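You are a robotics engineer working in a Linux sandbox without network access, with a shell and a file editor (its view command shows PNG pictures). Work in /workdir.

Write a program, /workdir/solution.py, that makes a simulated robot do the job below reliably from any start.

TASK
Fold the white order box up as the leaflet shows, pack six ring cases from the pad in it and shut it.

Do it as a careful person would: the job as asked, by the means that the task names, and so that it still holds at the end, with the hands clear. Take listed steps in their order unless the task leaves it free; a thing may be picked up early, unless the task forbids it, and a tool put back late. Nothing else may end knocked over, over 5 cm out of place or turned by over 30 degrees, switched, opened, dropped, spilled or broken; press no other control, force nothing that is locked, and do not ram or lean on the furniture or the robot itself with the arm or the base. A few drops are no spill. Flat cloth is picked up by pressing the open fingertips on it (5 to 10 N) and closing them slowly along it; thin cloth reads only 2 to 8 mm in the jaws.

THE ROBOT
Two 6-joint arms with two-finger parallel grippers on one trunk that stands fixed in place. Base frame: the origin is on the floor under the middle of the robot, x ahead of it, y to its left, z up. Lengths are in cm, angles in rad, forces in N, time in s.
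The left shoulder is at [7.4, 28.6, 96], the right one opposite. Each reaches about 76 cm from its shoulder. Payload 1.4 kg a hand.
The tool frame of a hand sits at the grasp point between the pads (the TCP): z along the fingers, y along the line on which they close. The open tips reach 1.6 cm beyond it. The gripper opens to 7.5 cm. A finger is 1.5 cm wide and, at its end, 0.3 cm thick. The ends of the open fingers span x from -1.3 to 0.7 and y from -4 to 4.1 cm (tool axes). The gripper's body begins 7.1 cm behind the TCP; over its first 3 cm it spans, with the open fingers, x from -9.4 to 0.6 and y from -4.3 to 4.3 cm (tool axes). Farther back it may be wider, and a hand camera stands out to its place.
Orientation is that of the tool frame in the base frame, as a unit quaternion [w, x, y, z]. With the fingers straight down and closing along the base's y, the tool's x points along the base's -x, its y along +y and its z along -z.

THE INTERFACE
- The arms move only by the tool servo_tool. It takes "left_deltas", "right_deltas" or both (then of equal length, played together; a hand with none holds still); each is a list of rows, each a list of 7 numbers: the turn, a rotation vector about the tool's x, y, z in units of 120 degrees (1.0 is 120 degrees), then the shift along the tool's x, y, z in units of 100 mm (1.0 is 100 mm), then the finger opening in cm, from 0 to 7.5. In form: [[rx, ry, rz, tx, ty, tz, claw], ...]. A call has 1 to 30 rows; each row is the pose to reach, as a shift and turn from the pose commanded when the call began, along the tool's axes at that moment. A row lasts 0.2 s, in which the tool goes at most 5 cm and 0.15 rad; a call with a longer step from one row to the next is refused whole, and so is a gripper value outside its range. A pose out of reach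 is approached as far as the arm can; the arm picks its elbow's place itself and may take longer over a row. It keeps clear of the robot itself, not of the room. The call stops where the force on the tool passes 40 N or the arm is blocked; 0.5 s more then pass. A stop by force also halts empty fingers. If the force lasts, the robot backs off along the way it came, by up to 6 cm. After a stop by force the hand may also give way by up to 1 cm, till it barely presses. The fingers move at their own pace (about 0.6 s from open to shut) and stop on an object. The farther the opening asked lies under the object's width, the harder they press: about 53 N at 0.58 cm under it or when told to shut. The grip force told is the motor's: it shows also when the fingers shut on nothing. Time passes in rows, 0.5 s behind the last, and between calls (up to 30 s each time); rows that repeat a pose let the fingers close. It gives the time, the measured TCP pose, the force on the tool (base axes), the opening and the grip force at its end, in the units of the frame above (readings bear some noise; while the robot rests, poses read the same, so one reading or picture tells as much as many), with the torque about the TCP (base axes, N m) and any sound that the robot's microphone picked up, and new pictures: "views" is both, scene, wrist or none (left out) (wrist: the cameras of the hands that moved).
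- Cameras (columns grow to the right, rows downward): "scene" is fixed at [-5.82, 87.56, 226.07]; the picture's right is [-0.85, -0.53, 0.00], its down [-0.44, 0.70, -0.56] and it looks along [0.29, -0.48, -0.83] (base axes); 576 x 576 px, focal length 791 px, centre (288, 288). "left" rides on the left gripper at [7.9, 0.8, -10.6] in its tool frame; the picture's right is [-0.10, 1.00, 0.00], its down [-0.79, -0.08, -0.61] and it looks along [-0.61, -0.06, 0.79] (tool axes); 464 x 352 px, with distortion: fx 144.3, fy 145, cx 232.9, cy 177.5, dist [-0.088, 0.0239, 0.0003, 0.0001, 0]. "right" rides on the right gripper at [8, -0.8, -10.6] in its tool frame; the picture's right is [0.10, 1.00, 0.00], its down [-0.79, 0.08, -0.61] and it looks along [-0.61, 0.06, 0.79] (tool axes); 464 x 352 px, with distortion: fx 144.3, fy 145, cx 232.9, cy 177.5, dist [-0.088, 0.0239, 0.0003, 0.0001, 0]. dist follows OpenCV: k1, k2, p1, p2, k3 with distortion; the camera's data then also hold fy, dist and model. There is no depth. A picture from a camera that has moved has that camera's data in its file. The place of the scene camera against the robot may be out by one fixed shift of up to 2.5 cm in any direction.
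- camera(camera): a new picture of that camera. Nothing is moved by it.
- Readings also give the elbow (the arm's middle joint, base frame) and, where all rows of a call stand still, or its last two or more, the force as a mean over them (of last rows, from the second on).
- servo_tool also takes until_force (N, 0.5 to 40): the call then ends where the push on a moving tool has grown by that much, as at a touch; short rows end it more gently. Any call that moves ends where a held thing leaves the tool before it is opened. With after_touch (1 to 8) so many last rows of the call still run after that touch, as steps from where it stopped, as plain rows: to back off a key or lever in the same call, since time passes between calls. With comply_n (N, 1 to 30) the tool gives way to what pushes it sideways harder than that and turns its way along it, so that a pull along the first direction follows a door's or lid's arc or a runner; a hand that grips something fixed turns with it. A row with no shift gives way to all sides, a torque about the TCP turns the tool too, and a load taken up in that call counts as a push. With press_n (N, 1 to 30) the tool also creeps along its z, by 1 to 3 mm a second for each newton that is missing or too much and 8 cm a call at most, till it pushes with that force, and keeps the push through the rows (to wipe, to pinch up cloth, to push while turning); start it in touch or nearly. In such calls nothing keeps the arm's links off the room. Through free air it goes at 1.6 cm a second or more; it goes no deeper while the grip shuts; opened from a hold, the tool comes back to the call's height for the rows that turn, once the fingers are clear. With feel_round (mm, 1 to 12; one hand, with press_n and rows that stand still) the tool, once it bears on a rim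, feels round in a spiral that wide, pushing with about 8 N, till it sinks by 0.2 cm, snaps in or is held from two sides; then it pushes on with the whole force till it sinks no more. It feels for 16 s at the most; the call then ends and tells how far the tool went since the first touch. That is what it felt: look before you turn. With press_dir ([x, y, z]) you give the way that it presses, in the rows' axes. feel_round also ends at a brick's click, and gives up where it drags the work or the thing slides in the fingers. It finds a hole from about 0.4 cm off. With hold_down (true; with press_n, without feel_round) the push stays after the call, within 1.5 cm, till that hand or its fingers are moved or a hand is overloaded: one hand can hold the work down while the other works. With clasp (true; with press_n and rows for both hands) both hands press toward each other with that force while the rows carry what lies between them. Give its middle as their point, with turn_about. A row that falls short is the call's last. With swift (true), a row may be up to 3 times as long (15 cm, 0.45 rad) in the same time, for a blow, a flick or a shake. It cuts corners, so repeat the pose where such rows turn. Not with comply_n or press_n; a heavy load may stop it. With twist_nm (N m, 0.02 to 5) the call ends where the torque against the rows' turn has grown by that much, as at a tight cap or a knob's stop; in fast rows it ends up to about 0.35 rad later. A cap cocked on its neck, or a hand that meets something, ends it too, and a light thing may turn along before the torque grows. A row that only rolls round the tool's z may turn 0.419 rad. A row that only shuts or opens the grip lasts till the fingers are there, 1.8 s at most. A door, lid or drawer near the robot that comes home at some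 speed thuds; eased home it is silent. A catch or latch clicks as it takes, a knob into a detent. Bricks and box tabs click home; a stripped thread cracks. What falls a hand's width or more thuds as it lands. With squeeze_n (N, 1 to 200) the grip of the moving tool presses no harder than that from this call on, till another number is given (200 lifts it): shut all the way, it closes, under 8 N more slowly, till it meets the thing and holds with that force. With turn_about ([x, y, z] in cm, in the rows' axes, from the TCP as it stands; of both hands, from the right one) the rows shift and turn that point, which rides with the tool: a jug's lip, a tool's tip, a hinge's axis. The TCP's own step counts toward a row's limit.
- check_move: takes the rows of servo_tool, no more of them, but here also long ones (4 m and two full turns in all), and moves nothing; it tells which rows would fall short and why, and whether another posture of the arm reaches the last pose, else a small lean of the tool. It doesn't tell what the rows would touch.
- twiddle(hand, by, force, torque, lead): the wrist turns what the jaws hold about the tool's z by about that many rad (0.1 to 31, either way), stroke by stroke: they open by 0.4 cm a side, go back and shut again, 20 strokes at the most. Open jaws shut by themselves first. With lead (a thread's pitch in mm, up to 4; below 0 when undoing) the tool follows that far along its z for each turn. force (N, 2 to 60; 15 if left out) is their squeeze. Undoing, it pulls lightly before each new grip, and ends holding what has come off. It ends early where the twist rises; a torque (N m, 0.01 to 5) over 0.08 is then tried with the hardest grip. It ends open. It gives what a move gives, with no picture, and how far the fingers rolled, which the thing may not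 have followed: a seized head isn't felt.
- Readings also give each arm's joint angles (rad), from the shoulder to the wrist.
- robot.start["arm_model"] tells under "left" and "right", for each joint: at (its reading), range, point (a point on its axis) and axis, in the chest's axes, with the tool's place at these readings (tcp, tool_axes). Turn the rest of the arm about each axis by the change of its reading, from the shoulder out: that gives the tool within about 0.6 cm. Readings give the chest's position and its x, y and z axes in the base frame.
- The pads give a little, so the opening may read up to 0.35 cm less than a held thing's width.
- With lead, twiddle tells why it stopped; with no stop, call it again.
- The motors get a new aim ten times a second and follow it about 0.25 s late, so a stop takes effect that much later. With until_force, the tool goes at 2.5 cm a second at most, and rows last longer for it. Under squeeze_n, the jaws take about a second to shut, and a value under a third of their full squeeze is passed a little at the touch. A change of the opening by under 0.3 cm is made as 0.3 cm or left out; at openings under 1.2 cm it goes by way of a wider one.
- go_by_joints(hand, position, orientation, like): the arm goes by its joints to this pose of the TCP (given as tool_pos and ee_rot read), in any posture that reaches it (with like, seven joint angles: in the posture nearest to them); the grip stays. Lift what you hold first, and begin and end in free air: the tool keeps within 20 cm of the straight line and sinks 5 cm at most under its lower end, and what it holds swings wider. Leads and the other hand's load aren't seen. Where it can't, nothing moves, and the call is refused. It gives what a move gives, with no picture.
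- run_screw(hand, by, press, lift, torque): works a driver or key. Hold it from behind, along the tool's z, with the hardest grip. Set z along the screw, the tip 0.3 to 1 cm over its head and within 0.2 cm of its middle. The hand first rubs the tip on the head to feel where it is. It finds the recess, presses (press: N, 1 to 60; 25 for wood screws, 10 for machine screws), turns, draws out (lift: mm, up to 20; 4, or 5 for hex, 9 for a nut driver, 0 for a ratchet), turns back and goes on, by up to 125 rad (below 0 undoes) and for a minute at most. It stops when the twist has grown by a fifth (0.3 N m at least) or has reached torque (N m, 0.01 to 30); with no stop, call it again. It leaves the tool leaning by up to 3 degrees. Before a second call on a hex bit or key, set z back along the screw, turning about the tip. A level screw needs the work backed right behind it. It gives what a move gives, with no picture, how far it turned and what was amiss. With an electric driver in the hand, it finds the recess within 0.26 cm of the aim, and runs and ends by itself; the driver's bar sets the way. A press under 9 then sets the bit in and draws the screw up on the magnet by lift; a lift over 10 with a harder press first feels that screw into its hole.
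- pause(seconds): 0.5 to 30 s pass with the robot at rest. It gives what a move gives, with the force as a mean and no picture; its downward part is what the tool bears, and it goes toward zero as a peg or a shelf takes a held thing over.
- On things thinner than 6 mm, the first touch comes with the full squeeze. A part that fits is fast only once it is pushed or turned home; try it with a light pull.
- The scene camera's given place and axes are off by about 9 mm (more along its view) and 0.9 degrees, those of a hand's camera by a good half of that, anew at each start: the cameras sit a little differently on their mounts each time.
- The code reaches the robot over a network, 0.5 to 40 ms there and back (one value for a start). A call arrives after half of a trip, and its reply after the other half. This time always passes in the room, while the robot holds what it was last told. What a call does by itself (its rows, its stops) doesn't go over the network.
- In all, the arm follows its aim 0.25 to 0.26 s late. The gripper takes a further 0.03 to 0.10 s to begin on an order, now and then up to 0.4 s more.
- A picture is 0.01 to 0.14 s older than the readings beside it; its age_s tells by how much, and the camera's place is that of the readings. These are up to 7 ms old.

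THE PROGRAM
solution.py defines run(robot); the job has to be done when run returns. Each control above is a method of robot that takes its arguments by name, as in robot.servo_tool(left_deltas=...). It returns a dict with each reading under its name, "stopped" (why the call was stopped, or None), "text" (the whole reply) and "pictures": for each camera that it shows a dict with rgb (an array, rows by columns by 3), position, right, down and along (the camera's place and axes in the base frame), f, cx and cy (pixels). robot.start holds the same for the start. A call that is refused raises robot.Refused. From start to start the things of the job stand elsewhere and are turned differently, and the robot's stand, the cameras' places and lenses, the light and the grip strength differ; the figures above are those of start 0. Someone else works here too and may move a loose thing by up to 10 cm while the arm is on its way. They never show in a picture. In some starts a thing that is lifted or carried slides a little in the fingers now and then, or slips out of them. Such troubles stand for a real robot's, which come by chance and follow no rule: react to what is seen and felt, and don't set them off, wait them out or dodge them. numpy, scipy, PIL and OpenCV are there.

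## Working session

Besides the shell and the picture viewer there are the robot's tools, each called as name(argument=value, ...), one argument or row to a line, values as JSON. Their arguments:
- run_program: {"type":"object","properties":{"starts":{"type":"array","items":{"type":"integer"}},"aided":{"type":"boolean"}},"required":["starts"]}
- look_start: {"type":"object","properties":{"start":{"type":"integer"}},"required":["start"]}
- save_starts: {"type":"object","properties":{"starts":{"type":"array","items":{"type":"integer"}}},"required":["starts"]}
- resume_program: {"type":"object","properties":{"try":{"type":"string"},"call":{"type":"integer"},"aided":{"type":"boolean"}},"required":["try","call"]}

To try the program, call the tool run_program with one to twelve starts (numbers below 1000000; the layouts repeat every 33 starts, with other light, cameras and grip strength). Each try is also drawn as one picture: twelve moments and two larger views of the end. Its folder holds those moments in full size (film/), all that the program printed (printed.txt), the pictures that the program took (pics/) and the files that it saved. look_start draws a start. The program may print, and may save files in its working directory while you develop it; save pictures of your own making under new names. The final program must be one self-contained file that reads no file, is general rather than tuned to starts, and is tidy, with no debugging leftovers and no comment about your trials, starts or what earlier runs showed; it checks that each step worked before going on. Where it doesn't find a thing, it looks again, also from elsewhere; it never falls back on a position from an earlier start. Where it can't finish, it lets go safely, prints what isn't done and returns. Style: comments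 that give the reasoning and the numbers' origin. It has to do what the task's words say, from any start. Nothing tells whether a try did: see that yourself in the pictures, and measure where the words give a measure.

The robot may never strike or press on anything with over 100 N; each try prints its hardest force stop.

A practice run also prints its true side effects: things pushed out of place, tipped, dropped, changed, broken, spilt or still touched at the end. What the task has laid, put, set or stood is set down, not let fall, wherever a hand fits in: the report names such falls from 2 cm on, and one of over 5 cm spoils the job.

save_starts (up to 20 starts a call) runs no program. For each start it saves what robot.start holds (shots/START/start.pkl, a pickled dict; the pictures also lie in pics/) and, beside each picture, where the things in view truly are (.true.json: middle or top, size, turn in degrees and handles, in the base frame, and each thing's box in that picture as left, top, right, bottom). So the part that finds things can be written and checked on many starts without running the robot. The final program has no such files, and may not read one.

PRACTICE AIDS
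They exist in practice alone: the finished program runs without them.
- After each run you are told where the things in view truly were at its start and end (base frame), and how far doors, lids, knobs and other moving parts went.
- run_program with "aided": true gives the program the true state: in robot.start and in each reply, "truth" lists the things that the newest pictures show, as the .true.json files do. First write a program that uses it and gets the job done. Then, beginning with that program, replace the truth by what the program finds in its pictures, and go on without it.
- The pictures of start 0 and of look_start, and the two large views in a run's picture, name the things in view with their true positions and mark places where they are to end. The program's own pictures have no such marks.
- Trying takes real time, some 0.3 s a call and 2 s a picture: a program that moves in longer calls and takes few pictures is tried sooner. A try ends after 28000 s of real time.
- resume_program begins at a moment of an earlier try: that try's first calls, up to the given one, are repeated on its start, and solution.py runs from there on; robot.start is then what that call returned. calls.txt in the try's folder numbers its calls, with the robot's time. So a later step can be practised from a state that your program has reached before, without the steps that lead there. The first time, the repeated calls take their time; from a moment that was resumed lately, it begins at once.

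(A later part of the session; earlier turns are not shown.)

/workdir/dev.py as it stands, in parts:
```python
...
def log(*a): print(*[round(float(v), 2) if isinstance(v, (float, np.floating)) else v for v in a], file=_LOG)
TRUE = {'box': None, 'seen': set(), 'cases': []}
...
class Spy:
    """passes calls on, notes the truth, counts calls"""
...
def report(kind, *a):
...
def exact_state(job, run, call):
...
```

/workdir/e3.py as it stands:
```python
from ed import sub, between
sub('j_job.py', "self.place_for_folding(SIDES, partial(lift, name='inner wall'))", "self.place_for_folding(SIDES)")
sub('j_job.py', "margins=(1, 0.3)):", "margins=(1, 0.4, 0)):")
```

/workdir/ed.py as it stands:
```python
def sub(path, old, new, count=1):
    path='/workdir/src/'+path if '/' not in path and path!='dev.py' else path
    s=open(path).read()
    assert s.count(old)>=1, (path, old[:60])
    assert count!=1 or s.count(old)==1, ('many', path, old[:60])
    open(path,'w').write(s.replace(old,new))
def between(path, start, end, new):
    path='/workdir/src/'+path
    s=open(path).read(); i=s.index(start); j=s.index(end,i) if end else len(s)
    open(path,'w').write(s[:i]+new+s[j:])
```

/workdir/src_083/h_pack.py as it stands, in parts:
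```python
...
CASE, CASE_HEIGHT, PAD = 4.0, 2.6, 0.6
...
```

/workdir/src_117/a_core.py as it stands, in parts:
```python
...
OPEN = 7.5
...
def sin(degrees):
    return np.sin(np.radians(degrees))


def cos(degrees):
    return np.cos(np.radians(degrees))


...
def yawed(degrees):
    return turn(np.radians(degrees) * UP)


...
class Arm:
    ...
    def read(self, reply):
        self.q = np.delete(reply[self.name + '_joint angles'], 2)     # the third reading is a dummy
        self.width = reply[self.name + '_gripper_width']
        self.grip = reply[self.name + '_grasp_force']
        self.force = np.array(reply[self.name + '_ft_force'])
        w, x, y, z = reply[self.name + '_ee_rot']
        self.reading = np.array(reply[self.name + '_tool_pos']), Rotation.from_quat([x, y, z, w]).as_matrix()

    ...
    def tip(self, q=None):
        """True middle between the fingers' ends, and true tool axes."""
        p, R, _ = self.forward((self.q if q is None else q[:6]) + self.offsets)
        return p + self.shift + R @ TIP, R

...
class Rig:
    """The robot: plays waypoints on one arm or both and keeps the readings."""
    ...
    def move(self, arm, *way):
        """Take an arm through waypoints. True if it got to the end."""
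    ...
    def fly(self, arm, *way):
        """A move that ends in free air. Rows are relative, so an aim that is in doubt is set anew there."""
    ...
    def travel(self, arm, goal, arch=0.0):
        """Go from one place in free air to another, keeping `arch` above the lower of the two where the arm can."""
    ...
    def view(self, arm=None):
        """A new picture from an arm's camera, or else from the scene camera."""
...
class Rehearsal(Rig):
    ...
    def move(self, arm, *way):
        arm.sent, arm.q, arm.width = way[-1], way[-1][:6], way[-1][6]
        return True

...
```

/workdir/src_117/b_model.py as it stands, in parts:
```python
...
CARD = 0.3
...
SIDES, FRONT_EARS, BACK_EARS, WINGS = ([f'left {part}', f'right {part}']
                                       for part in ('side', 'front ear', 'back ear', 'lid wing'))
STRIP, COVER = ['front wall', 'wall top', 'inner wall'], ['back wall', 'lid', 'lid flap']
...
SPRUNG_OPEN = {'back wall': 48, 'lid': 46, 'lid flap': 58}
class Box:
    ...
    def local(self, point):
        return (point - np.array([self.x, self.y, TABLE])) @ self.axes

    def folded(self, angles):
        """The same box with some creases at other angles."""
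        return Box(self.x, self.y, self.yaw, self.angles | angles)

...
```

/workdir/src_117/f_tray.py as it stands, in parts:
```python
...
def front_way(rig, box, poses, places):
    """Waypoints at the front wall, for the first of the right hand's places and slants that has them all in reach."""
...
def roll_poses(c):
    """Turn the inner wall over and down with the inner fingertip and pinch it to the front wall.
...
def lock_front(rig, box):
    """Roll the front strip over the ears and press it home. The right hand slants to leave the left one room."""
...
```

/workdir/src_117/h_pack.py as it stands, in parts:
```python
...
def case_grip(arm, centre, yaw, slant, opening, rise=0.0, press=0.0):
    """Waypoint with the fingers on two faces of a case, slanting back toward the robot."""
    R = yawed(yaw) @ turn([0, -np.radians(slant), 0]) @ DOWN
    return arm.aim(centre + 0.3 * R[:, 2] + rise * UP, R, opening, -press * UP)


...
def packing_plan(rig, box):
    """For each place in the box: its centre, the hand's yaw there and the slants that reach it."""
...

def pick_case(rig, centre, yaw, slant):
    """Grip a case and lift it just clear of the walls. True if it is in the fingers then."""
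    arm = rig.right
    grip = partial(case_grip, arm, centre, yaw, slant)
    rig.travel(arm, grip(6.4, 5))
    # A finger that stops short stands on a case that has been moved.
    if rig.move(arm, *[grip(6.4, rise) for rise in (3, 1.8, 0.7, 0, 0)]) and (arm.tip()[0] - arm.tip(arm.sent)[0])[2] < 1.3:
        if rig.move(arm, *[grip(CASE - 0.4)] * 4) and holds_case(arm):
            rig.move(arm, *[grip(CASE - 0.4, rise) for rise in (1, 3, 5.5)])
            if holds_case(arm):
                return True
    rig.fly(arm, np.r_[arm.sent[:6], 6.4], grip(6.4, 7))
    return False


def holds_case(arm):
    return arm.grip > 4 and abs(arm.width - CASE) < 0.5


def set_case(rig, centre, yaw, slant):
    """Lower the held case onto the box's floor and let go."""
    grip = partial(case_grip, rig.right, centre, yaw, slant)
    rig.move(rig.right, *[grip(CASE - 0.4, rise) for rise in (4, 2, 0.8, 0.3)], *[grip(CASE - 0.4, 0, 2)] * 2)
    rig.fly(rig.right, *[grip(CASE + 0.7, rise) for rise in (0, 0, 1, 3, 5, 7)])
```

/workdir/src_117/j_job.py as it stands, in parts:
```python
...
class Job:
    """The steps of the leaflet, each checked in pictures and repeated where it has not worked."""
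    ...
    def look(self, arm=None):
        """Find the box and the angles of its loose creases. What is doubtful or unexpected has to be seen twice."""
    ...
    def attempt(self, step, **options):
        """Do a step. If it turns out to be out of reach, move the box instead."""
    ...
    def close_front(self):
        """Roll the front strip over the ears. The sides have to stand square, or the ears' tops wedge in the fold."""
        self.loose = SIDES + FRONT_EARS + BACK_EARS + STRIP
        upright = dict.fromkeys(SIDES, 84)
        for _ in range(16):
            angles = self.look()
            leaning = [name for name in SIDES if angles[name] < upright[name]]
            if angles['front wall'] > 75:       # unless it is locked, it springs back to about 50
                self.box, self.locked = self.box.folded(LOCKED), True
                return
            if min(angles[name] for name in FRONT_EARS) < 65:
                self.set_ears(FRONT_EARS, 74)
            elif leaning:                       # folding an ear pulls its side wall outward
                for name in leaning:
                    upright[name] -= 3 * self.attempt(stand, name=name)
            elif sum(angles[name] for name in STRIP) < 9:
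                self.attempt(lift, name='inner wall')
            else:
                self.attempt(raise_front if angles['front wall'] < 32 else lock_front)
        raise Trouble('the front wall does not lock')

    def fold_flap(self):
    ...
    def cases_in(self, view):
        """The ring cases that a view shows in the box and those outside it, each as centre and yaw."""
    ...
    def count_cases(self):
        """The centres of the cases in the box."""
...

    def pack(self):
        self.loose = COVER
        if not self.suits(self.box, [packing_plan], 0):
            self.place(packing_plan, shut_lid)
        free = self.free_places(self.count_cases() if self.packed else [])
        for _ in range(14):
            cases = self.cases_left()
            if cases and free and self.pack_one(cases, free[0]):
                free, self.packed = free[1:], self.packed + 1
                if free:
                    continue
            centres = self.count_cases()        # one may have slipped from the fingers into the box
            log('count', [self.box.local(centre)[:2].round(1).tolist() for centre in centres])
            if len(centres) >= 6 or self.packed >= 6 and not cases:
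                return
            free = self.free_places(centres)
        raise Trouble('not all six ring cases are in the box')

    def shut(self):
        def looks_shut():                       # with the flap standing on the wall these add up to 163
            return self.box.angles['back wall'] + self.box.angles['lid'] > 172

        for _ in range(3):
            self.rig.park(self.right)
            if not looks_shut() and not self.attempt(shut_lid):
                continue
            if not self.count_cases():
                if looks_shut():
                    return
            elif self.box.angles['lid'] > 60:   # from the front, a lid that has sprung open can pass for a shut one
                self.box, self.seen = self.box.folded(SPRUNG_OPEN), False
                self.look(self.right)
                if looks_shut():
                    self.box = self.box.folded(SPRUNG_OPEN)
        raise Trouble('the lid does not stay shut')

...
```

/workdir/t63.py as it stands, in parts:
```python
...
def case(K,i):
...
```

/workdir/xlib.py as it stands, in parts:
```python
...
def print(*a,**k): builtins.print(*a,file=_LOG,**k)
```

View /workdir/runs/117_start253/film.png

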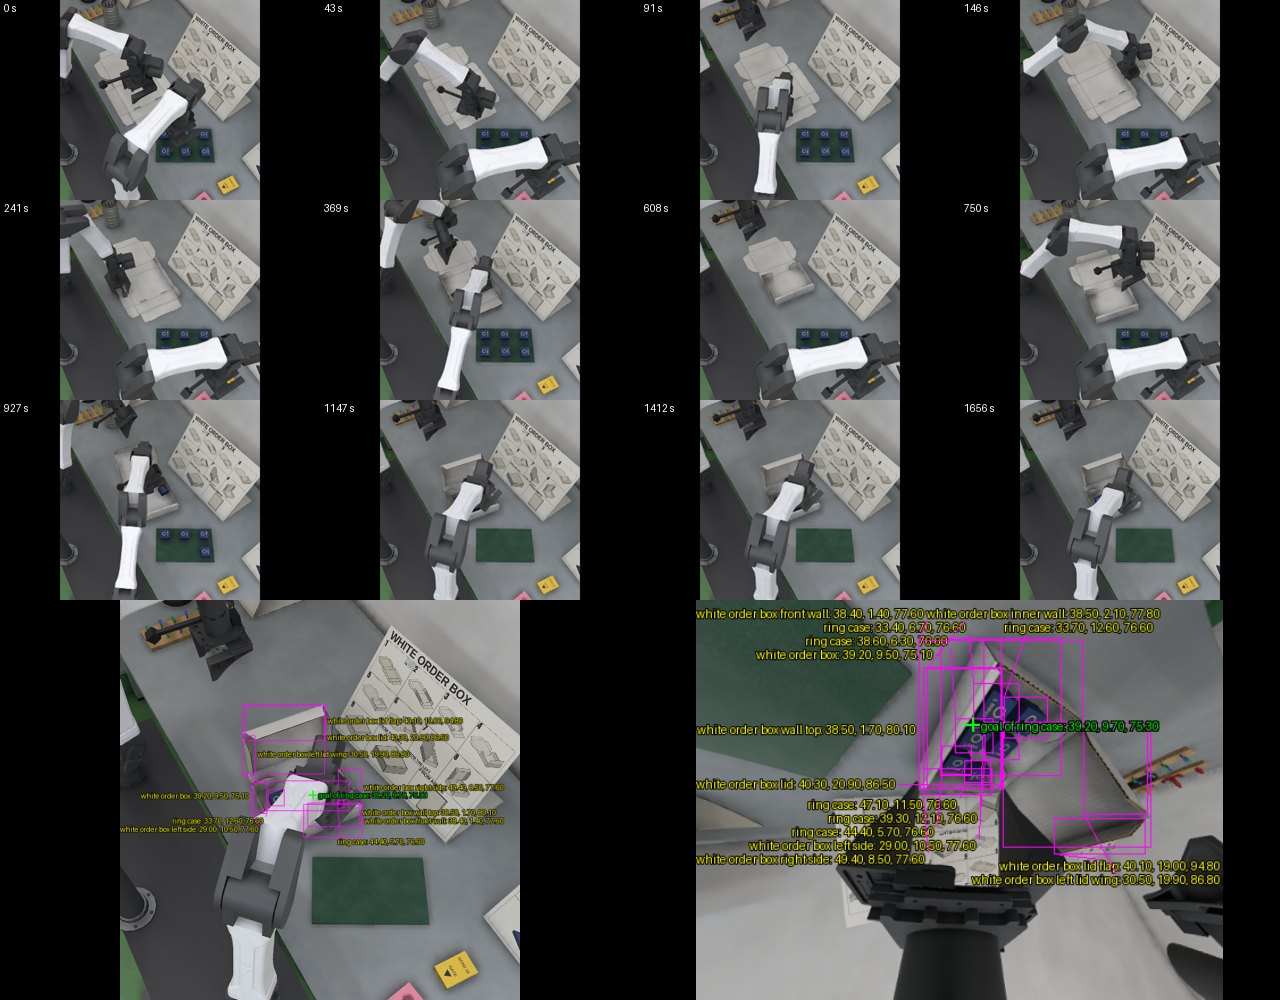

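```bash
cd /workdir; for s in 232 235 238 244 247 250 253 256 257 259 262; do echo "== $s: lock $(grep -c 's lock_front' runs/117_start$s/log.txt) left-tool $(grep -c 'held thing left' runs/117_start$s/log.txt) shut $(grep -c 's shut_lid' runs/117_start$s/log.txt) felt $(grep -c felt runs/117_start$s/log.txt) $(grep '^count' runs/117_start$s/log.txt | tail -1)"; done; awk '/SETBACK the front/{f=1} f' runs/117_start241/log.txt | cut -c1-150 | head -24; sed -n 60,190p src/f_tray.py
```

```text
== 232: lock 1 left-tool 3 shut 1 felt 10 count [[5.7, 2.7], [0.1, -0.7], [-5.4, 2.2], [5.9, -2.8], [0.1, 2.5], [-5.5, -2.3]]
== 235: lock 1 left-tool 3 shut 1 felt 9 count [[6.1, 4.0], [5.4, -2.3], [-5.7, 3.7], [-0.1, 3.5], [-0.2, -2.6], [-5.6, -2.7]]
== 238: lock 2 left-tool 2 shut 1 felt 10 count [[5.9, 3.3], [0.2, 3.2], [5.3, -2.7], [-5.0, 3.2], [0.3, -2.9], [-5.5, -2.8]]
== 244: lock 1 left-tool 5 shut 1 felt 9 count [[5.6, 3.4], [5.4, -2.7], [0.1, -2.6], [-5.3, 3.5], [0.3, 3.5], [-5.8, -2.5]]
== 247: lock 2 left-tool 10 shut 1 felt 9 count [[5.6, -3.0], [5.8, 3.1], [-5.5, 3.1], [-0.1, 3.1], [0.4, -3.0], [-5.7, -2.6]]
== 250: lock 2 left-tool 5 shut 1 felt 9 count [[-5.7, 3.4], [5.0, 3.5], [-5.5, -2.5], [-0.3, 3.4], [5.5, -2.6], [0.2, -2.7]]
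== 253: lock 2 left-tool 2 shut 5 felt 155 count [[7.7, 3.6], [-5.6, 3.3], [-0.1, 3.3], [5.6, -2.8], [-0.2, -2.7], [-5.5, -0.8]]
== 256: lock 1 left-tool 1 shut 1 felt 8 count [[-5.4, 3.4], [5.5, 3.4], [5.3, -2.6], [0.2, 3.3], [0.2, -2.6], [-5.7, -2.4]]
== 257: lock 2 left-tool 4 shut 1 felt 9 count [[-4.6, 3.2], [6.1, 3.4], [6.0, -2.5], [0.0, 3.3], [-0.3, -2.8], [-5.3, -2.8]]
== 259: lock 2 left-tool 6 shut 1 felt 9 count [[5.7, 3.3], [5.7, -2.9], [-5.3, 3.4], [0.0, 3.2], [0.1, -2.9], [-5.6, -2.8]]
== 262: lock 2 left-tool 3 shut 1 felt 9 count [[5.4, 3.3], [-5.4, 3.3], [0.1, 3.0], [5.7, -3.0], [-0.3, -3.0], [-5.6, -3.1]]
SETBACK the front wall does not lock #848/1248sleft hand would fall short: row 14 (row 14: the arm would meet the other arm; short by 1.2 cm and 0.017
  #867/1271s see 0.62/453 at 44.6 19.2 -2 ls=70 rs=85 lfe=79 rfe=87 lbe=95 rbe=94 fw=49 wt=-0 iw=17
  #876/1278s see 0.59/399 at 44.6 19.3 -2 ls=70 rs=86 lfe=79 rfe=87 lbe=95 rbe=93 fw=50 wt=-0 iw=17
  #876/1278s see 0.61/853 at 44.6 19.3 -2 ls=70 rs=86 lfe=79 rfe=87 lbe=95 rbe=94 fw=49 wt=0 iw=17
#876/1278s stand left side
  #887/1301s see 0.61/518 at 45.0 19.2 -2 ls=86 rs=86 lfe=84 rfe=87 lbe=96 rbe=94 fw=46 wt=4 iw=13
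#887/1301s lock_front
#896/1328s press_tabs
  #914/1350s see 0.63/543 at 44.6 15.5 3 ls=85 rs=87 lfe=82 rfe=87 lbe=95 rbe=94 fw=46 wt=13 iw=76
  #923/1357s see 0.62/579 at 44.6 15.7 3 ls=85 rs=87 lfe=84 rfe=87 lbe=96 rbe=94 fw=48 wt=12 iw=75
  #923/1357s see 0.62/1122 at 44.6 15.6 3 ls=85 rs=87 lfe=83 rfe=87 lbe=95 rbe=94 fw=47 wt=12 iw=77
#923/1357s lock_front
#932/1385s press_tabs
   SOUND #936/1391s heard: click, click
   STOP stopped in row 11 (right hand): the held thing left the tool; the commanded pose is now the measured one
   resync left [ 0.01 -0.    0.02 -0.01  0.01  0.  ] 1396.1
   resync right [ 0.    0.01  0.01 -0.01  0.01  0.01] 1398.8
  #951/1410s see 0.60/444 at 44.3 15.1 3 ls=90 rs=90 lfe=90 rfe=90 lbe=95 rbe=94 fw=90 wt=80 iw=99
DONE locking the front wall #951/1410s
place 44.26 15.14 3.0 -> 41.0 11.66 -16
  #991/1433s see 0.64/505 at 44.2 15.4 3 lbe=95 rbe=93 llw=6 rlw=2 lf=4
#991/1433s carry
  #1005/1457s see 0.64/499 at 41.2 12.0 -15 lbe=95 rbe=93 llw=5 rlw=1 lf=3
#1013/1460s lift lid flap
    angles = np.r_[np.arange(start - 20, top, 8), [top] * 10, np.linspace(top, 0.6 * top - 15, 6)]
    sides = standing + np.interp(angles, np.array([0, 20, 90, 150]) + start / 4, [0, 8, 4, -6])

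    def way(R):
        tips, pushes = [], []
        for angle, upright in zip(angles, sides):
            tip, touching, normal = touch_from_behind(box.folded({name: angle, side: upright}), name, spot, R)
            moment = np.interp(angle - start, [-1, 0, 20, 150 - start], [0, 2, 6, 10])
            tips += [tip]
            pushes += [normal * moment / max(2.5, abs(touching[1]) - EAR_Y)]
        return ([arm.aim(tips[0] * [1, 1, 0] + (TABLE + z) * UP, R, 0) for z in (10, 6)] +
                [arm.aim(tip, R, 0, push) for tip, push in zip(tips, pushes)] +
                [arm.aim(tips[-1] * [1, 1, 0] + (TABLE + z) * UP, R, 0) for z in (6, 10)])

    s = signs[1]
    if signs[0] > 0:                            # here the hand leans across the ear, and other leans ride up on its top
        options = (-30, 40, 35), (-30, 30, 35), (-40, 40, 35), (-20, 40, 35), (-50, 40, 35)
    else:
        options = product((0, 10, -10), (40, 30, 20), (60, 90, 45))
    ways = (way(hand_axes(box, x, y * s, plate * s)) for x, y, plate in options)
    first, *rest = need(rig.first_clear(arm, ways), f'the {name}')
    report('hand', rig, box, arm, first)
    rig.travel(arm, first)
    rig.move(arm, *rest) or rig.rise(arm)
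    box.angles[name] = 0.565 * top


def fold_ears(rig, box, names):
    with holding_floor(rig, rig.right if names[0] in BACK_EARS else rig.left, box):
        for name in names:
            fold_ear(rig, box, name)


def front_way(rig, box, poses, places):
    """Waypoints at the front wall, for the first of the right hand's places and slants that has them all in reach."""
    for along, slant in places:
        c = Crease(rig.right, box, 'front wall', -1, along, slant)
        if rig.clear(c.arm, poses(c)):
            return c, poses(c)
    raise OutOfReach('the front wall is out of reach')


def bent_of(box):
    """The angle between the front wall and the inner wall. The strip between them is too narrow to tell its own."""
    return box.angles['wall top'] + box.angles['inner wall']


def raise_front(rig, box):
    """Lift the free edge of the front strip on the outer pad and carry it up to the ears."""
    def poses(c):
        L = c.width
        deeper = np.clip(0.08 * (bent_of(box) - 20), 0, 2.2)      # the more the strip is bent, the nearer is its edge

        def at(u, z, press=0.0, inward=0.0):
            return c.pose(u, z, -35, 4, OUTER, press, None, inward)

        way = [at(L + 1.5, z) for z in (10, 5, 2.5, 1.2, 0.5, 0.3)] + [at(u, 0.3) for u in (L + 0.5, L - 0.5)]
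        way += [at(r * cos(a), 0.3 + r * sin(a), -2 * cos(a), 1.5 + 1.5 * sin(a))
                for a, r in zip(np.linspace(0, 105 + 4 * deeper, 16), np.linspace(L - 1.2 - deeper, 8 - deeper / 2, 16))]
        return way + [way[-1]] * 8 + [at(u, z) for u, z in ((0, 8), (2, 8), (4, 8), (6, 8), (8, 12))]

    with holding_floor(rig, rig.left, box):
        c, way = front_way(rig, box, poses, ((along, slant) for slant in range(0, 45, 5) for along in (0, -3)))
        rig.travel(c.arm, way[0])
        rig.move(c.arm, *way[1:]) or rig.rise(c.arm)
    box.angles['front wall'] = 49


def roll_poses(c):
    """Turn the inner wall over and down with the inner fingertip and pinch it to the front wall.

    The fingertip has to stay on the wall's face: were the wall's end to get onto the pad, it would jam there.
    """
    bent = bent_of(c.box)
    if bent < 62:                               # the fingertip first pushes the whole strip upright
        def touch(front, inner, off=0.3):
            heading = front + inner
            return (5.6 * cos(front) + 3.3 * cos(heading) + off * sin(heading),
                    5.6 * sin(front) + 3.3 * sin(heading) - off * cos(heading) + CARD / 2)

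        u, z = touch(c.angle, bent, 2.5)
        steps = [(u + 0.5, 11, -40, 5, 0, 0), (u + 0.5, max(z, 6), -40, 5, 0, 0)]
        steps += [(*touch(c.angle + share * (86 - c.angle), bent + 12 * share), -40, 5, 0, 3 * share)
                  for share in np.linspace(0, 1, 5)]
        steps += [(-1.8, 8.3, -40, 6, 1, 3), (-2.4, 8, -38, 6, 2, 2.5), (-3, 7.5, -33, 5.6, 3, 2), (-3.3, 6.8, -26, 5, 4.5, 1),
                  (-3.3, 5.8, -18, 4.6, 5.5, 0), (-3.1, 4.8, -10, 4, 6, 0), (-2.8, 3.8, -4, 3.5, 7, 0)]
    else:                                       # it is bent over already, so the outer finger raises the front wall
        steps = [(u, z, -40, gap, 0, inward) for u, z, gap, inward in
                 ((-1.1, 13.3, OPEN, 0), (-1.1, 8.4, OPEN, 0), (-3.3, 8.5, OPEN, 2), (-5.4, 8.7, OPEN, 4), (-5.4, 9.2, OPEN, 4),
                  (-4.4, 8.3, 6.1, 4), (-3.3, 7.4, 4.7, 4))]
        steps += [(-3.3, 6.6, -33, 4.3, 2, 3), (-3.3, 5.8, -22, 3.9, 4, 3), (-3.1, 4.8, -10, 3.5, 6, 2), (-2.8, 3.8, -4, 3.2, 7, 1)]
    steps += [(-2.6, 2.4, 0, 3.1, 9, 0)] * 3
    return ([c.pose(u, z, lean, gap, press=press, inward=inward) for u, z, lean, gap, press, inward in steps] +
            [c.pose(0.3, 2, 0, gap, OUTER, press) for gap, press in
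             ((2.6, 11), (2.2, 12), (1.8, 12), (1.8, 12), (1.8, 4), (1, 2), (1, 2))])


def press_tabs(rig, c):
    """Press on the pinched wall's top until its tabs click into the floor, which takes about 20 N."""
    arm, box = rig.left, c.box
    Y = FRONT_Y - c.now()[0] - 0.3              # the ridge is next to the pinching hand's inner finger

    def way(X, over_y):
        spot, R = box.at(X, Y, 5.4), hand_axes(box, 10, over_y, 60)
        return ([arm.aim(spot + z * UP, R, 0) for z in (4, 2, 1, 0.3)] +
                [arm.aim(spot, R, 0, -f * UP) for f in (4, 10, 16, 21, 25, 28)])

    aside = arm.aim(box.at(6, 3, 11), hand_axes(box, 5, 15, 60), 0)
    rig.fly(arm, aside)
    down = need(rig.first_clear(arm, (way(X, over_y) for over_y in (0, 10, 20) for X in (5, 7, 8.5, 3))), 'the wall top')
    rig.fly(arm, down[0])
    rig.move(arm, *down[1:], *down[-1:] * 5)
    report('rolled', rig, c)
    rig.fly(arm, *down[-3::-2], down[0], aside)


def lock_front(rig, box):
    """Roll the front strip over the ears and press it home. The right hand slants to leave the left one room."""
    clicks = rig.clicks
    with holding_floor(rig, rig.left, box):
        c, way = front_way(rig, box, roll_poses, ((-7, 20), (-5, 20), (-4, 25), (-3, 30), (-3, 20)))
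        rig.travel(c.arm, way[0])
        rig.move(c.arm, *np.repeat(way[1:], 3, 0))      # in a hurry the jaws would shut before the soft arm is down
    report('rolled', rig, c)
    try:
        if c.arm.width < 1.6:
            press_tabs(rig, c)
    finally:
        rig.fly(c.arm, *[c.pose(u, z, lean, gap, OUTER) for u, z, lean, gap in
                         ((0.5, 2.5, 0, 2), (1, 3, 0, 3.5), (2, 5, -10, 6), (3.5, 9, -20, OPEN), (5, 13, -20, OPEN))])
    box.angles |= LOCKED if rig.clicks > clicks else {'front wall': 52, 'wall top': 20, 'inner wall': 72}
```

View /workdir/runs/117_start241/film.png

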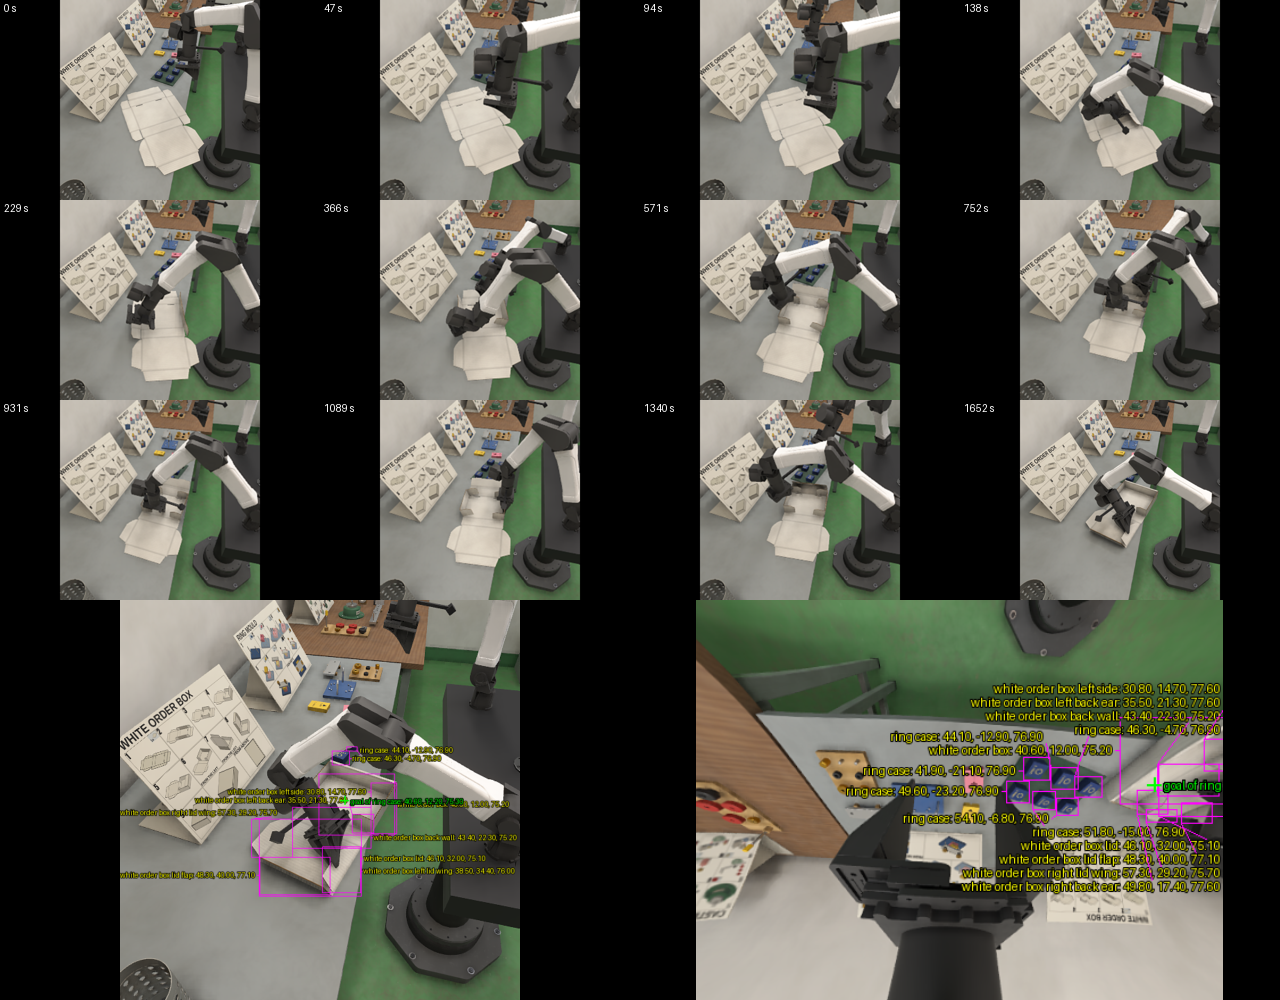

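```bash
cd /workdir; for s in 232 235 238 244 247 250 253 256 257 259 262; do echo "== $s"; awk '/DONE turning the ears/{f=1} /DONE locking/{f=0} f' runs/117_start$s/log.txt | grep -v resync | sed 's/ (right hand): the held thing left.*/ R-left/; s/STOP stopped in//; s/see .* at//; s/lbe=[0-9]* rbe=[0-9]*//' | awk '/lock_front/{if(!g)print p; g=1} g{print} {p=$0}' | cut -c1-100 | tr -s ' ' | tr '\n' ';' | cut -c1-700; echo; done; sed -n '361,366p' runs/117_start241/calls.txt | cut -c1-200; grep -n "def move" -A42 src/a_core.py | head -80
```

```text
== 232
 #366/524s 41.6 23.6 1 ls=87 rs=87 lfe=92 rfe=93 fw=46 wt=3 iw=19;#366/524s lock_front;#375/551s press_tabs; SOUND #379/557s heard: click, click; row 10 R-left; #394/575s 41.4 23.4 1 ls=90 rs=90 lfe=90 rfe=90 fw=90 wt=80 iw=99;

== 235
 #324/473s 43.8 16.7 9 ls=87 rs=86 lfe=86 rfe=89 fw=46 wt=2 iw=18;#324/473s lock_front;#333/501s press_tabs; row 8 R-left; SOUND #339/509s heard: click, click; row 10 R-left; #354/527s 43.7 16.5 9 ls=90 rs=90 lfe=90 rfe=90 fw=90 wt=80 iw=99;

== 238
 #323/475s 40.9 13.6 2 ls=87 rs=86 lfe=91 rfe=91 fw=47 wt=2 iw=18;#323/475s lock_front;#332/501s press_tabs; row 9 R-left; #352/528s 41.0 14.0 2 ls=87 rs=88 lfe=95 rfe=94 fw=54 wt=27 iw=84;#352/528s lock_front; row 22 R-left;#363/556s press_tabs; SOUND #367/562s heard: click, click; #381/579s 40.9 13.6 3 ls=90 rs=90 lfe=90 rfe=90 fw=90 wt=80 iw=99;

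== 244
 #522/768s 40.9 14.4 1 ls=83 rs=88 lfe=93 rfe=91 fw=46 wt=-1 iw=26;#522/768s lock_front; row 24 R-left; row 10 R-left; row 10 R-left; row 2 R-left;#539/802s press_tabs; SOUND #543/809s heard: click, click; #557/826s 40.6 14.1 1 ls=90 rs=90 lfe=90 rfe=90 fw=90 wt=80 iw=99;

== 247
 #465/721s 41.2 17.0 1 ls=84 rs=88 lfe=91 rfe=90 fw=44 wt=-0 iw=27;#465/721s lock_front; row 23 R-left; row 20 R-left;#478/753s press_tabs; #495/776s 41.2 17.3 0 ls=85 rs=88 lfe=97 rfe=93 fw=51 wt=31 iw=79;#495/776s lock_front; row 22 R-left; row 11 R-left; row 2 R-left;#509/809s press_tabs; row 6 R-left; SOUND #514/817s heard: click, click; #528/834s 41.1 18.4 -0 ls=90 rs=90 lfe=90 rfe=90 fw=90 wt=80 iw=99;

== 250
 #365/559s 42.0 21.3 1 ls=84 rs=87 lfe=93 rfe=88 fw=46 wt=2 iw=21;#365/559s lock_front;#374/587s press_tabs; row 8 R-left; #393/612s 42.0 21.5 1 ls=84 rs=89 lfe=95 rfe=93 fw=50 wt=35 iw=77;#393/612s lock_front; row 2 R-left;#405/640s press_tabs; SOUND #409/646s heard: click, click; #422/662s 41.8 21.2 1 ls=90 rs=90 lfe=90 rfe=90 fw=90 wt=80 iw=99;

== 253
 #332/499s 42.0 19.7 -4 ls=84 rs=86 lfe=96 rfe=88 fw=45 wt=5 iw=19;#332/499s lock_front;#341/526s press_tabs; row 9 R-left; #361/553s 41.9 19.7 -4 ls=85 rs=87 lfe=97 rfe=92 fw=53 wt=32 iw=76;#361/553s lock_front; row 30 R-left;#372/582s press_tabs; SOUND #376/588s heard: click, click; #389/604s 41.6 19.3 -3 ls=90 rs=90 lfe=90 rfe=90 fw=90 wt=80 iw=99;

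== 256
 #377/567s 44.3 13.6 0 ls=85 rs=87 lfe=92 rfe=89 fw=44 wt=4 iw=20;#377/567s lock_front; row 9 R-left;#389/595s press_tabs; SOUND #393/602s heard: click, click; #407/619s 43.8 13.2 1 ls=90 rs=90 lfe=90 rfe=90 fw=90 wt=80 iw=99;

== 257
 #351/502s 40.2 14.1 -2 ls=86 rs=87 lfe=93 rfe=89 fw=45 wt=3 iw=19;#351/502s lock_front;#360/529s press_tabs; row 9 R-left; #379/554s 41.0 14.4 -2 ls=80 rs=94 lfe=99 rfe=90 fw=49 wt=37 iw=78;#379/554s stand left side; #391/581s 41.1 14.4 -3 ls=86 rs=88 lfe=97 rfe=95 fw=48 wt=41 iw=76;#391/581s lock_front; row 1 R-left;#403/609s press_tabs; SOUND #407/615s heard: click, click; #420/631s 40.7 14.1 -3 ls=90 rs=90 lfe=90 rfe=90 fw=90 wt=80 iw=99;

== 259
 #337/468s 41.5 15.0 9 ls=85 rs=86 lfe=92 rfe=89 fw=46 wt=-5 iw=27;#337/468s lock_front; row 24 R-left; row 19 R-left;#350/500s press_tabs; #367/524s 41.5 15.2 10 ls=86 rs=87 lfe=84 rfe=74 fw=52 wt=27 iw=80;#367/524s lock_front; row 30 R-left;#378/554s press_tabs; SOUND #382/560s heard: click, click; row 11 R-left; #397/579s 41.5 15.1 11 ls=90 rs=90 lfe=90 rfe=90 fw=90 wt=80 iw=99;

== 262
 #406/593s 41.0 16.9 0 ls=84 rs=87 lfe=92 rfe=90 fw=45 wt=2 iw=23;#406/593s lock_front;#415/620s press_tabs; row 9 R-left; #434/645s 41.1 17.1 -0 ls=85 rs=88 lfe=96 rfe=91 fw=51 wt=33 iw=77;#434/645s lock_front; row 30 R-left;#445/674s press_tabs; SOUND #449/679s heard: click, click; row 8 R-left; #465/700s 41.0 16.7 0 ls=90 rs=90 lfe=90 rfe=90 fw=90 wt=80 iw=99;

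361 521.5 s check_move
362 523.0 s servo_tool
363 525.7 s servo_tool
364 525.8 s check_move
365 528.7 s servo_tool
366 535.3 s servo_tool
229:    def move(self, arm, *way):
230-        """Take an arm through waypoints. True if it got to the end."""
231-        need(min(map(arm.slack, way)) > -0.03, f'a pose of the {arm.name} hand')
232-        steps, slides = self.steps(arm, way), 0
233-        while steps:
234-            part, steps = steps[:30], steps[30:]
235-            reply = self.take(self.robot.servo_tool(**self.rows(arm, part)))
236-            arm.sent = part[-1]
237-            # A wrist that was pressed past its range falls short in the first row alone, which does no harm.
238-            if reply['stopped'] or re.search(r'out of reach(?![^\n(]*row 1 \()', reply['text']):
239-                log('   STOP', why(self))
240-                self.after_stop(arm)
241-                slides += 1
242-                if 'left the tool' not in str(reply['stopped']) or slides > 15:
243-                    return False
244-                # Card that slides between the fingers ends a call as if it were lost. Here it is meant to slide.
245-                row = int(re.search(r'stopped in row (\d+)', reply['text'])[1])
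246-                steps = self.steps(arm, part[row - 1:] + steps)
247-        return True
248-
249-    def after_stop(self, arm):
250-        """After a stop both arms aim at about where they are. The other one may have been pressing, and does so again."""
251-        other = self.left if arm is self.right else self.right
252-        aim = other.sent
253-        for each in self.arms:
254-            each.sent, each.lost = np.r_[each.q, each.sent[6]], True
255-        if abs(aim - other.sent).max() > 0.05:
256-            self.take(self.robot.servo_tool(**self.rows(other, self.steps(other, [aim]))))
257-            other.sent = aim
258-
259-    def fly(self, arm, *way):
260-        """A move that ends in free air. Rows are relative, so an aim that is in doubt is set anew there."""
261-        self.move(arm, *way)
262-        if arm.lost or abs(arm.q - way[-1][:6]).max() > 0.05:
263-            p, R, _ = arm.forward(way[-1])
264-            x, y, z, w = Rotation.from_matrix(R).as_quat()
265-            try:
266-                self.take(self.robot.go_by_joints(hand=arm.name, position=p.tolist(), orientation=[w, x, y, z],
267-                                                  like=np.insert(way[-1][:6], 2, 0).tolist()))
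268-            except self.robot.Refused as refusal:
269-                log('   REFUSED', str(refusal)[:200])
270-                raise OutOfReach(f'a pose of the {arm.name} hand is out of reach') from refusal
271-            log('   resync', arm.name, (arm.q - way[-1][:6]).round(3), self.reply['t'])
--
330:    def move(self, arm, *way):
331-        arm.sent, arm.q, arm.width = way[-1], way[-1][:6], way[-1][6]
332-        return True
333-
334-    fly = travel = move
```

```bash
cd /workdir; ls runs/117_start241/film | head -20; sed -n '501,520p' runs/117_start241/calls.txt | tr '\n' ';'; python3 - <<'E'
from PIL import Image
import glob
fs=sorted(glob.glob('/workdir/runs/117_start241/film/*'))
ims=[Image.open(fs[i]).convert('RGB') for i in (6,7)]
print(ims[0].size)
W=ims[0].size[0]
c=[im.crop((int(W*.2),int(W*.25),int(W*.65),int(W*.7))).resize((640,640),Image.LANCZOS) for im in ims]
o=Image.new('RGB',(1280,640)); o.paste(c[0],(0,0)); o.paste(c[1],(640,0)); o.save('/tmp/v.png')
E
sed -n 1,75p src/d_crease.py
```

```text
00_0s.png
01_47s.png
02_94s.png
03_138s.png
04_229s.png
05_366s.png
06_571s.png
07_752s.png
08_931s.png
09_1089s.png
10_1340s.png
11_1652s.png
501 728.5 s camera;502 729.6 s check_move;503 730.9 s servo_tool;504 733.7 s servo_tool;505 733.7 s check_move;506 736.6 s servo_tool;507 743.2 s servo_tool;508 748.5 s servo_tool;509 749.5 s servo_tool;510 751.8 s servo_tool;511 752.7 s servo_tool;512 755.6 s servo_tool;513 756.5 s servo_tool;514 757.9 s servo_tool;515 759.6 s servo_tool;516 760.4 s go_by_joints;517 762.7 s servo_tool;518 762.7 s check_move;519 763.8 s servo_tool;520 765.6 s servo_tool;(640, 400)


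# ------------------------------------------------------------------------------------------- creases

INNER, MIDDLE, OUTER = 1, 0, -1

# name: middle of the crease, the way out along the flat panel, the panel's width
LEVEL_CREASES = {
    'left side': ((-SIDE_X, 0), (-1, 0), SIDE_WIDTH), 'right side': ((SIDE_X, 0), (1, 0), SIDE_WIDTH),
    'left lid wing': ((-WING_X, 22), (-1, 0), WING_WIDTH), 'right lid wing': ((WING_X, 22), (1, 0), WING_WIDTH),
    'lid flap': ((0, FLAP_Y), (0, 1), FLAP_END - FLAP_Y),
    'inner wall': ((0, INNER_Y), (0, -1), INNER_Y - INNER_END),
    'front wall': ((0, FRONT_Y), (0, -1), FRONT_Y - INNER_END)}


class Crease:
    """Poses of a hand in the upright plane across a level crease.

    u runs from the crease out along the flat panel, z up from the table. The fingers close in that plane.
    A positive lean lifts the outer finger: the hand's body leans in over the box.
    """

    def __init__(self, arm, box, name, flip, along=0.0, slant=0.0):
        self.arm, self.box, self.name, self.flip, self.along, self.slant = arm, box, name, flip, along, slant
        self.middle, self.way_out, self.width = LEVEL_CREASES[name]

    @property
    def out(self):
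        return self.box.axes @ [*self.way_out, 0]

    @property
    def origin(self):
        return self.box.at(*self.middle) + self.along * np.cross(UP, self.out)

    @property
    def angle(self):
        return self.box.angles[self.name]

    def pose(self, u, z, lean, gap, finger=INNER, press=0.0, on=None, inward=0.0):
        """Waypoint with the end of `finger` at (u, z), pushing down and inward through the finger `on`."""
        out = self.out
        closing = out * cos(lean) + UP * sin(lean)
        R = tool_axes(out * sin(lean) - UP * cos(lean), self.flip * closing) @ turn([0, -np.radians(self.slant), 0])
        middle = self.origin + out * u + UP * z + closing * finger * gap / 2
        at = middle - closing * (finger if on is None else on) * (gap + CARD) / 2
        return self.arm.aim(middle, R, gap, -press * UP - inward * out, at)

    def now(self):
        """u and z of the inner finger's end, and the lean, as read."""
        middle, R = self.arm.tip()
        closing = self.flip * R[:, 1]
        inner = middle - closing * self.arm.width / 2 - self.origin
        return inner @ self.out, inner[2], np.degrees(np.arcsin(closing[2]))

    def hover(self):
        return self.pose(1, 9, 0, OPEN, MIDDLE)

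    def leaning(self, lean):
        """The fingers shut on the raised panel, leaning it in."""
        return [self.pose(-3.5 * sin(lean), 3.5 * cos(lean), lean, 0)]

    def flattening(self, lean):
        """The same, and then the outer finger pressing the panel down on the card."""
        return self.leaning(lean) + [self.pose(-3.2, 0.9, lean, 1.1, OUTER, 13, inward=1.3)]

    def pinching(self, lean):
        """The flat panel pinched across its width and tipped up."""
        return [self.pose(0, CARD, angle, 4.5, press=press) for angle, press in ((-1, 21), (lean, 0), (lean, 21))]

    def in_reach(self):
        astride = self.pose(2.9 * cos(min(self.angle, 90)), 4, -3, OPEN, MIDDLE)
        return min(map(self.arm.slack, (self.hover(), astride))) > 0.02

    def most_lean(self, poses, limit):
        """How far the hand can lean in over this crease for these poses; below 0 if it cannot work here at all."""
```

View /tmp/v.png

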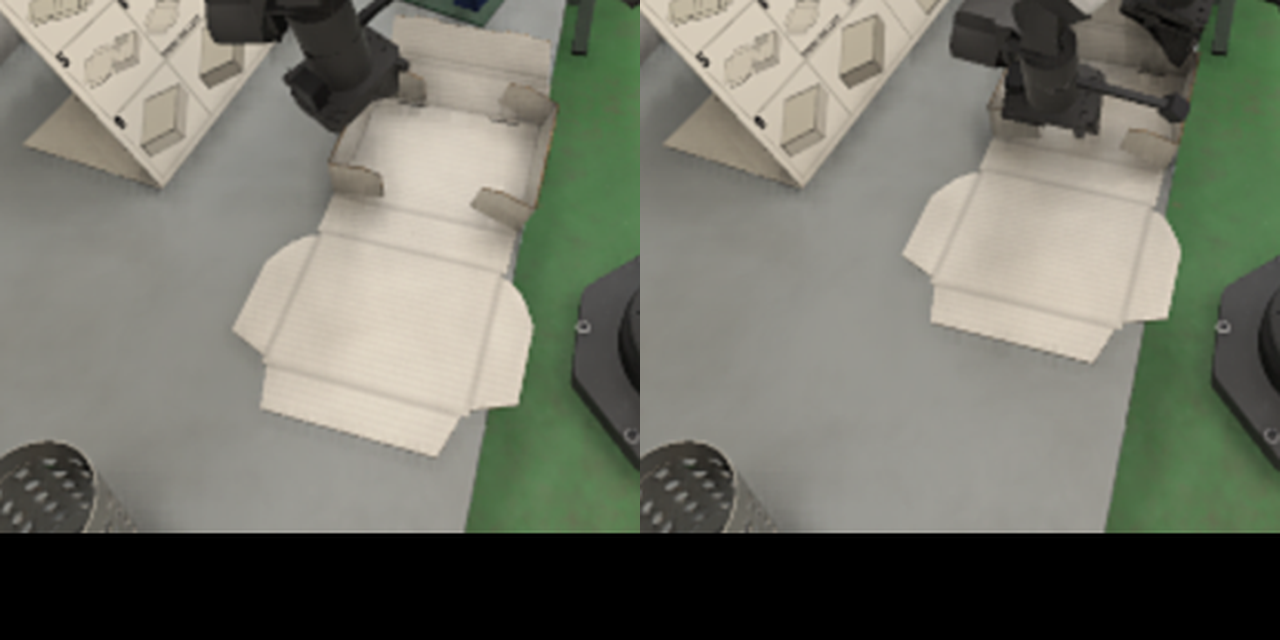

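```bash
cd /workdir; cat > /tmp/e4.py <<'E'
exec(open('/workdir/ed.py').read())
between('h_pack.py', 'def pick_case', 'def holds_case', '''def reach_down(rig, grip, opening):
    """Lower the open fingers round a case. False if they stop short: one stands on the case then."""
    arm = rig.right
    rig.travel(arm, grip(opening, 5))
    arrived = rig.move(arm, *[grip(opening, rise) for rise in (3, 1.8, 0.7, 0, 0)])
    return arrived and (arm.tip()[0] - arm.tip(arm.sent)[0])[2] < 1.3


def pick_case(rig, centre, yaw, slant):
    """Grip a case and lift it just clear of the walls. True if it is in the fingers then."""
    arm = rig.right
    grip = partial(case_grip, arm, centre, yaw, slant)
    if reach_down(rig, grip, 6.4) and rig.move(arm, *[grip(CASE - 0.4)] * 4) and holds_case(arm):
        rig.move(arm, *[grip(CASE - 0.4, rise) for rise in (1, 3, 5.5)])
        if holds_case(arm):
            return True
    rig.fly(arm, np.r_[arm.sent[:6], 6.4], grip(6.4, 7))
    return False


''')
open('/workdir/src/h_pack.py','a').write('''

def slide_case(rig, centre, place, yaw, slant):
    """Slide a case over the box's floor toward its place. The fingers take it by its inner end, to keep off the wall."""
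    arm, along = rig.right, yawed(yaw)[:, 0]
    far = along @ (place - centre)
    start = np.r_[centre[:2], place[2]] + np.clip(far, -1.2, 1.2) * along
    grip = partial(case_grip, arm, start, yaw, slant)
    if reach_down(rig, grip, CASE + 1.3):       # each finger is in the middle of the gap between the rows
        rig.move(arm, *[case_grip(arm, start + share * far * along, yaw, slant, CASE - 0.4) for share in (0, 0, 0, 0, 0.3, 0.6, 0.8, 1, 1)])
        set_case(rig, start + far * along, yaw, slant, [0])
    else:
        rig.fly(arm, grip(CASE + 1.3, 3), grip(CASE + 1.3, 7))
''')
sub('h_pack.py', 'def set_case(rig, centre, yaw, slant):', 'def set_case(rig, centre, yaw, slant, rises=(4, 2, 0.8, 0.3)):')
sub('h_pack.py', 'for rise in (4, 2, 0.8, 0.3)]', 'for rise in rises]')
sub('j_job.py', '''    def pack(self):
''', '''    def make_room(self, centres):
        """Slide back the cases that lie where a wing or the flap comes down, 0.5 cm inside the walls. True if there were any."""
        def astray(centre):
            X, Y, _ = self.box.local(centre)
            return abs(X) > 6.7 or Y < -4.3

        rig, arm, strays = self.rig, self.right, list(filter(astray, centres))
        for stray in strays:
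            with suppress(OutOfReach):
                place, yaw, slants = min(packing_plan(rig, self.box), key=lambda plan: np.linalg.norm(plan[0] - stray))
                slant = min(slants, key=lambda slant: abs(slant - 30))
                rig.travel(arm, case_grip(arm, place, yaw, slant, OPEN, 7))
                for centre, _ in self.cases_in(rig.view(arm))[0]:       # from close by it is seen better
                    if np.linalg.norm(centre - stray) < 2.5 and astray(centre):
                        report('case', centre, yaw, slant)
                        slide_case(rig, centre, place, yaw, slant)
        return bool(strays)

    def pack(self):
''')
sub('j_job.py', '''            if len(centres) >= 6 or self.packed >= 6 and not cases:
                return
''', '''            if len(centres) >= 6 or self.packed >= 6 and not cases:
                if self.make_room(centres):
                    self.make_room(self.count_cases())
                return
''')
sub('j_job.py', '''            if not self.count_cases():
                if looks_shut():
                    return
            elif self.box.angles['lid'] > 60:   # from the front, a lid that has sprung open can pass for a shut one
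                self.box, self.seen = self.box.folded(SPRUNG_OPEN), False
                self.look(self.right)
                if looks_shut():
                    self.box = self.box.folded(SPRUNG_OPEN)
''', '''            centres = self.count_cases()
            if not centres:
                if looks_shut():
                    return
            elif self.box.angles['lid'] > 60:   # from the front, a lid that has sprung open can pass for a shut one
                self.box, self.seen = self.box.folded(SPRUNG_OPEN), False
                self.look(self.right)
                if looks_shut():
                    self.box = self.box.folded(SPRUNG_OPEN)
            else:
                self.make_room(centres)
''')
# the front strip
sub('f_tray.py', 'def roll_poses(c):', 'def roll_poses(c, lower):')
sub('f_tray.py', '''    The fingertip has to stay on the wall's face: were the wall's end to get onto the pad, it would jam there.
''', '''    The fingertip has to stay on the wall's face: were the wall's end to get onto the pad, it would jam there.
    It begins 1.5 cm from that end, or `lower` by so much.
''')
sub('f_tray.py', '''            return (5.6 * cos(front) + 3.3 * cos(heading) + off * sin(heading),
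                    5.6 * sin(front) + 3.3 * sin(heading) - off * cos(heading) + CARD / 2)''', '''            return (5.6 * cos(front) + (3.3 - lower) * cos(heading) + off * sin(heading),
                    5.6 * sin(front) + (3.3 - lower) * sin(heading) - off * cos(heading) + CARD / 2)''')
sub('f_tray.py', '''        steps += [(-1.8, 8.3, -40, 6, 1, 3), (-2.4, 8, -38, 6, 2, 2.5), (-3, 7.5, -33, 5.6, 3, 2), (-3.3, 6.8, -26, 5, 4.5, 1),
                  (-3.3, 5.8, -18, 4.6, 5.5, 0), (-3.1, 4.8, -10, 4, 6, 0), (-2.8, 3.8, -4, 3.5, 7, 0)]''', '''        steps += [(-1.8, 8.3 - lower, -40, 6, 1, 3), (-2.4, 8 - lower, -38, 6, 2, 2.5), (-3, 7.5 - lower, -33, 5.6, 3, 2),
                  (-3.3, 6.8 - lower / 2, -26, 5, 4.5, 1), (-3.3, 5.8, -18, 4.6, 5.5, 0), (-3.1, 4.8, -10, 4, 6, 0),
                  (-2.8, 3.8, -4, 3.5, 7, 0)]''')
sub('f_tray.py', 'def lock_front(rig, box):', 'def lock_front(rig, box, lower):')
sub('f_tray.py', 'front_way(rig, box, roll_poses, (', 'front_way(rig, box, partial(roll_poses, lower=lower), (')
sub('j_job.py', '''        upright = dict.fromkeys(SIDES, 84)
''', '''        upright, lower = dict.fromkeys(SIDES, 84), 0
''')
sub('j_job.py', '''            else:
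                self.attempt(raise_front if angles['front wall'] < 32 else lock_front)
''', '''            elif angles['front wall'] < 32:
                self.attempt(raise_front)
            elif self.attempt(lock_front, lower=lower):
                lower = 1.4 if lower == 0.8 else 0.8            # in case the fingertip has slipped over the strip's end
''')
E
python3 /tmp/e4.py; grep -n "lock_front" src/*.py dev.py | cut -c1-120
cat > exp51.py <<'E'


def run(robot):
    job = Job(Rig(Spy(robot))); rig = job.rig; arm = rig.right
    exact_state(job, '103_start151', 689); job.loose = COVER
    def truth(): log('TRUE', [TRUE['box'].local(c[0])[:2].round(1).tolist() for c in TRUE['cases']], TRUE['box'].x, TRUE['box'].y)
    for X, Y, dX in ((5.2, 3.3, 2.3), (-5.7, -2.9, -1.9)):
        box = job.box; slant = 30 if X > 0 else 20
        at = lambda x: box.at(x, Y, CARD + CASE_HEIGHT / 2)
        x0 = X - np.sign(dX) * 1.2
        log(reach_down(rig, partial(case_grip, arm, at(x0), box.yaw, slant), CASE + 1.3))
        rig.move(arm, *[case_grip(arm, at(x0 + s * dX), box.yaw, slant, CASE - 0.4) for s in (0, 0, 0, 0, .3, .6, 1, 1)])
        set_case(rig, at(x0 + dX), box.yaw, slant, [0])
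    for _ in range(3):
        centres = job.count_cases(); truth()
        log('count', [job.box.local(centre)[:2].round(1).tolist() for centre in centres])
        if not job.make_room(centres): break
E
./mk.sh exp51.py
```

```text
src/f_tray.py:178:def lock_front(rig, box, lower):
src/j_job.py:234:            elif self.attempt(lock_front, lower=lower):
dev.py:95:for _n in 'lift stand overbend bend_flap carry fold_ear raise_front lock_front press_tabs roll_onto start_lid 
```

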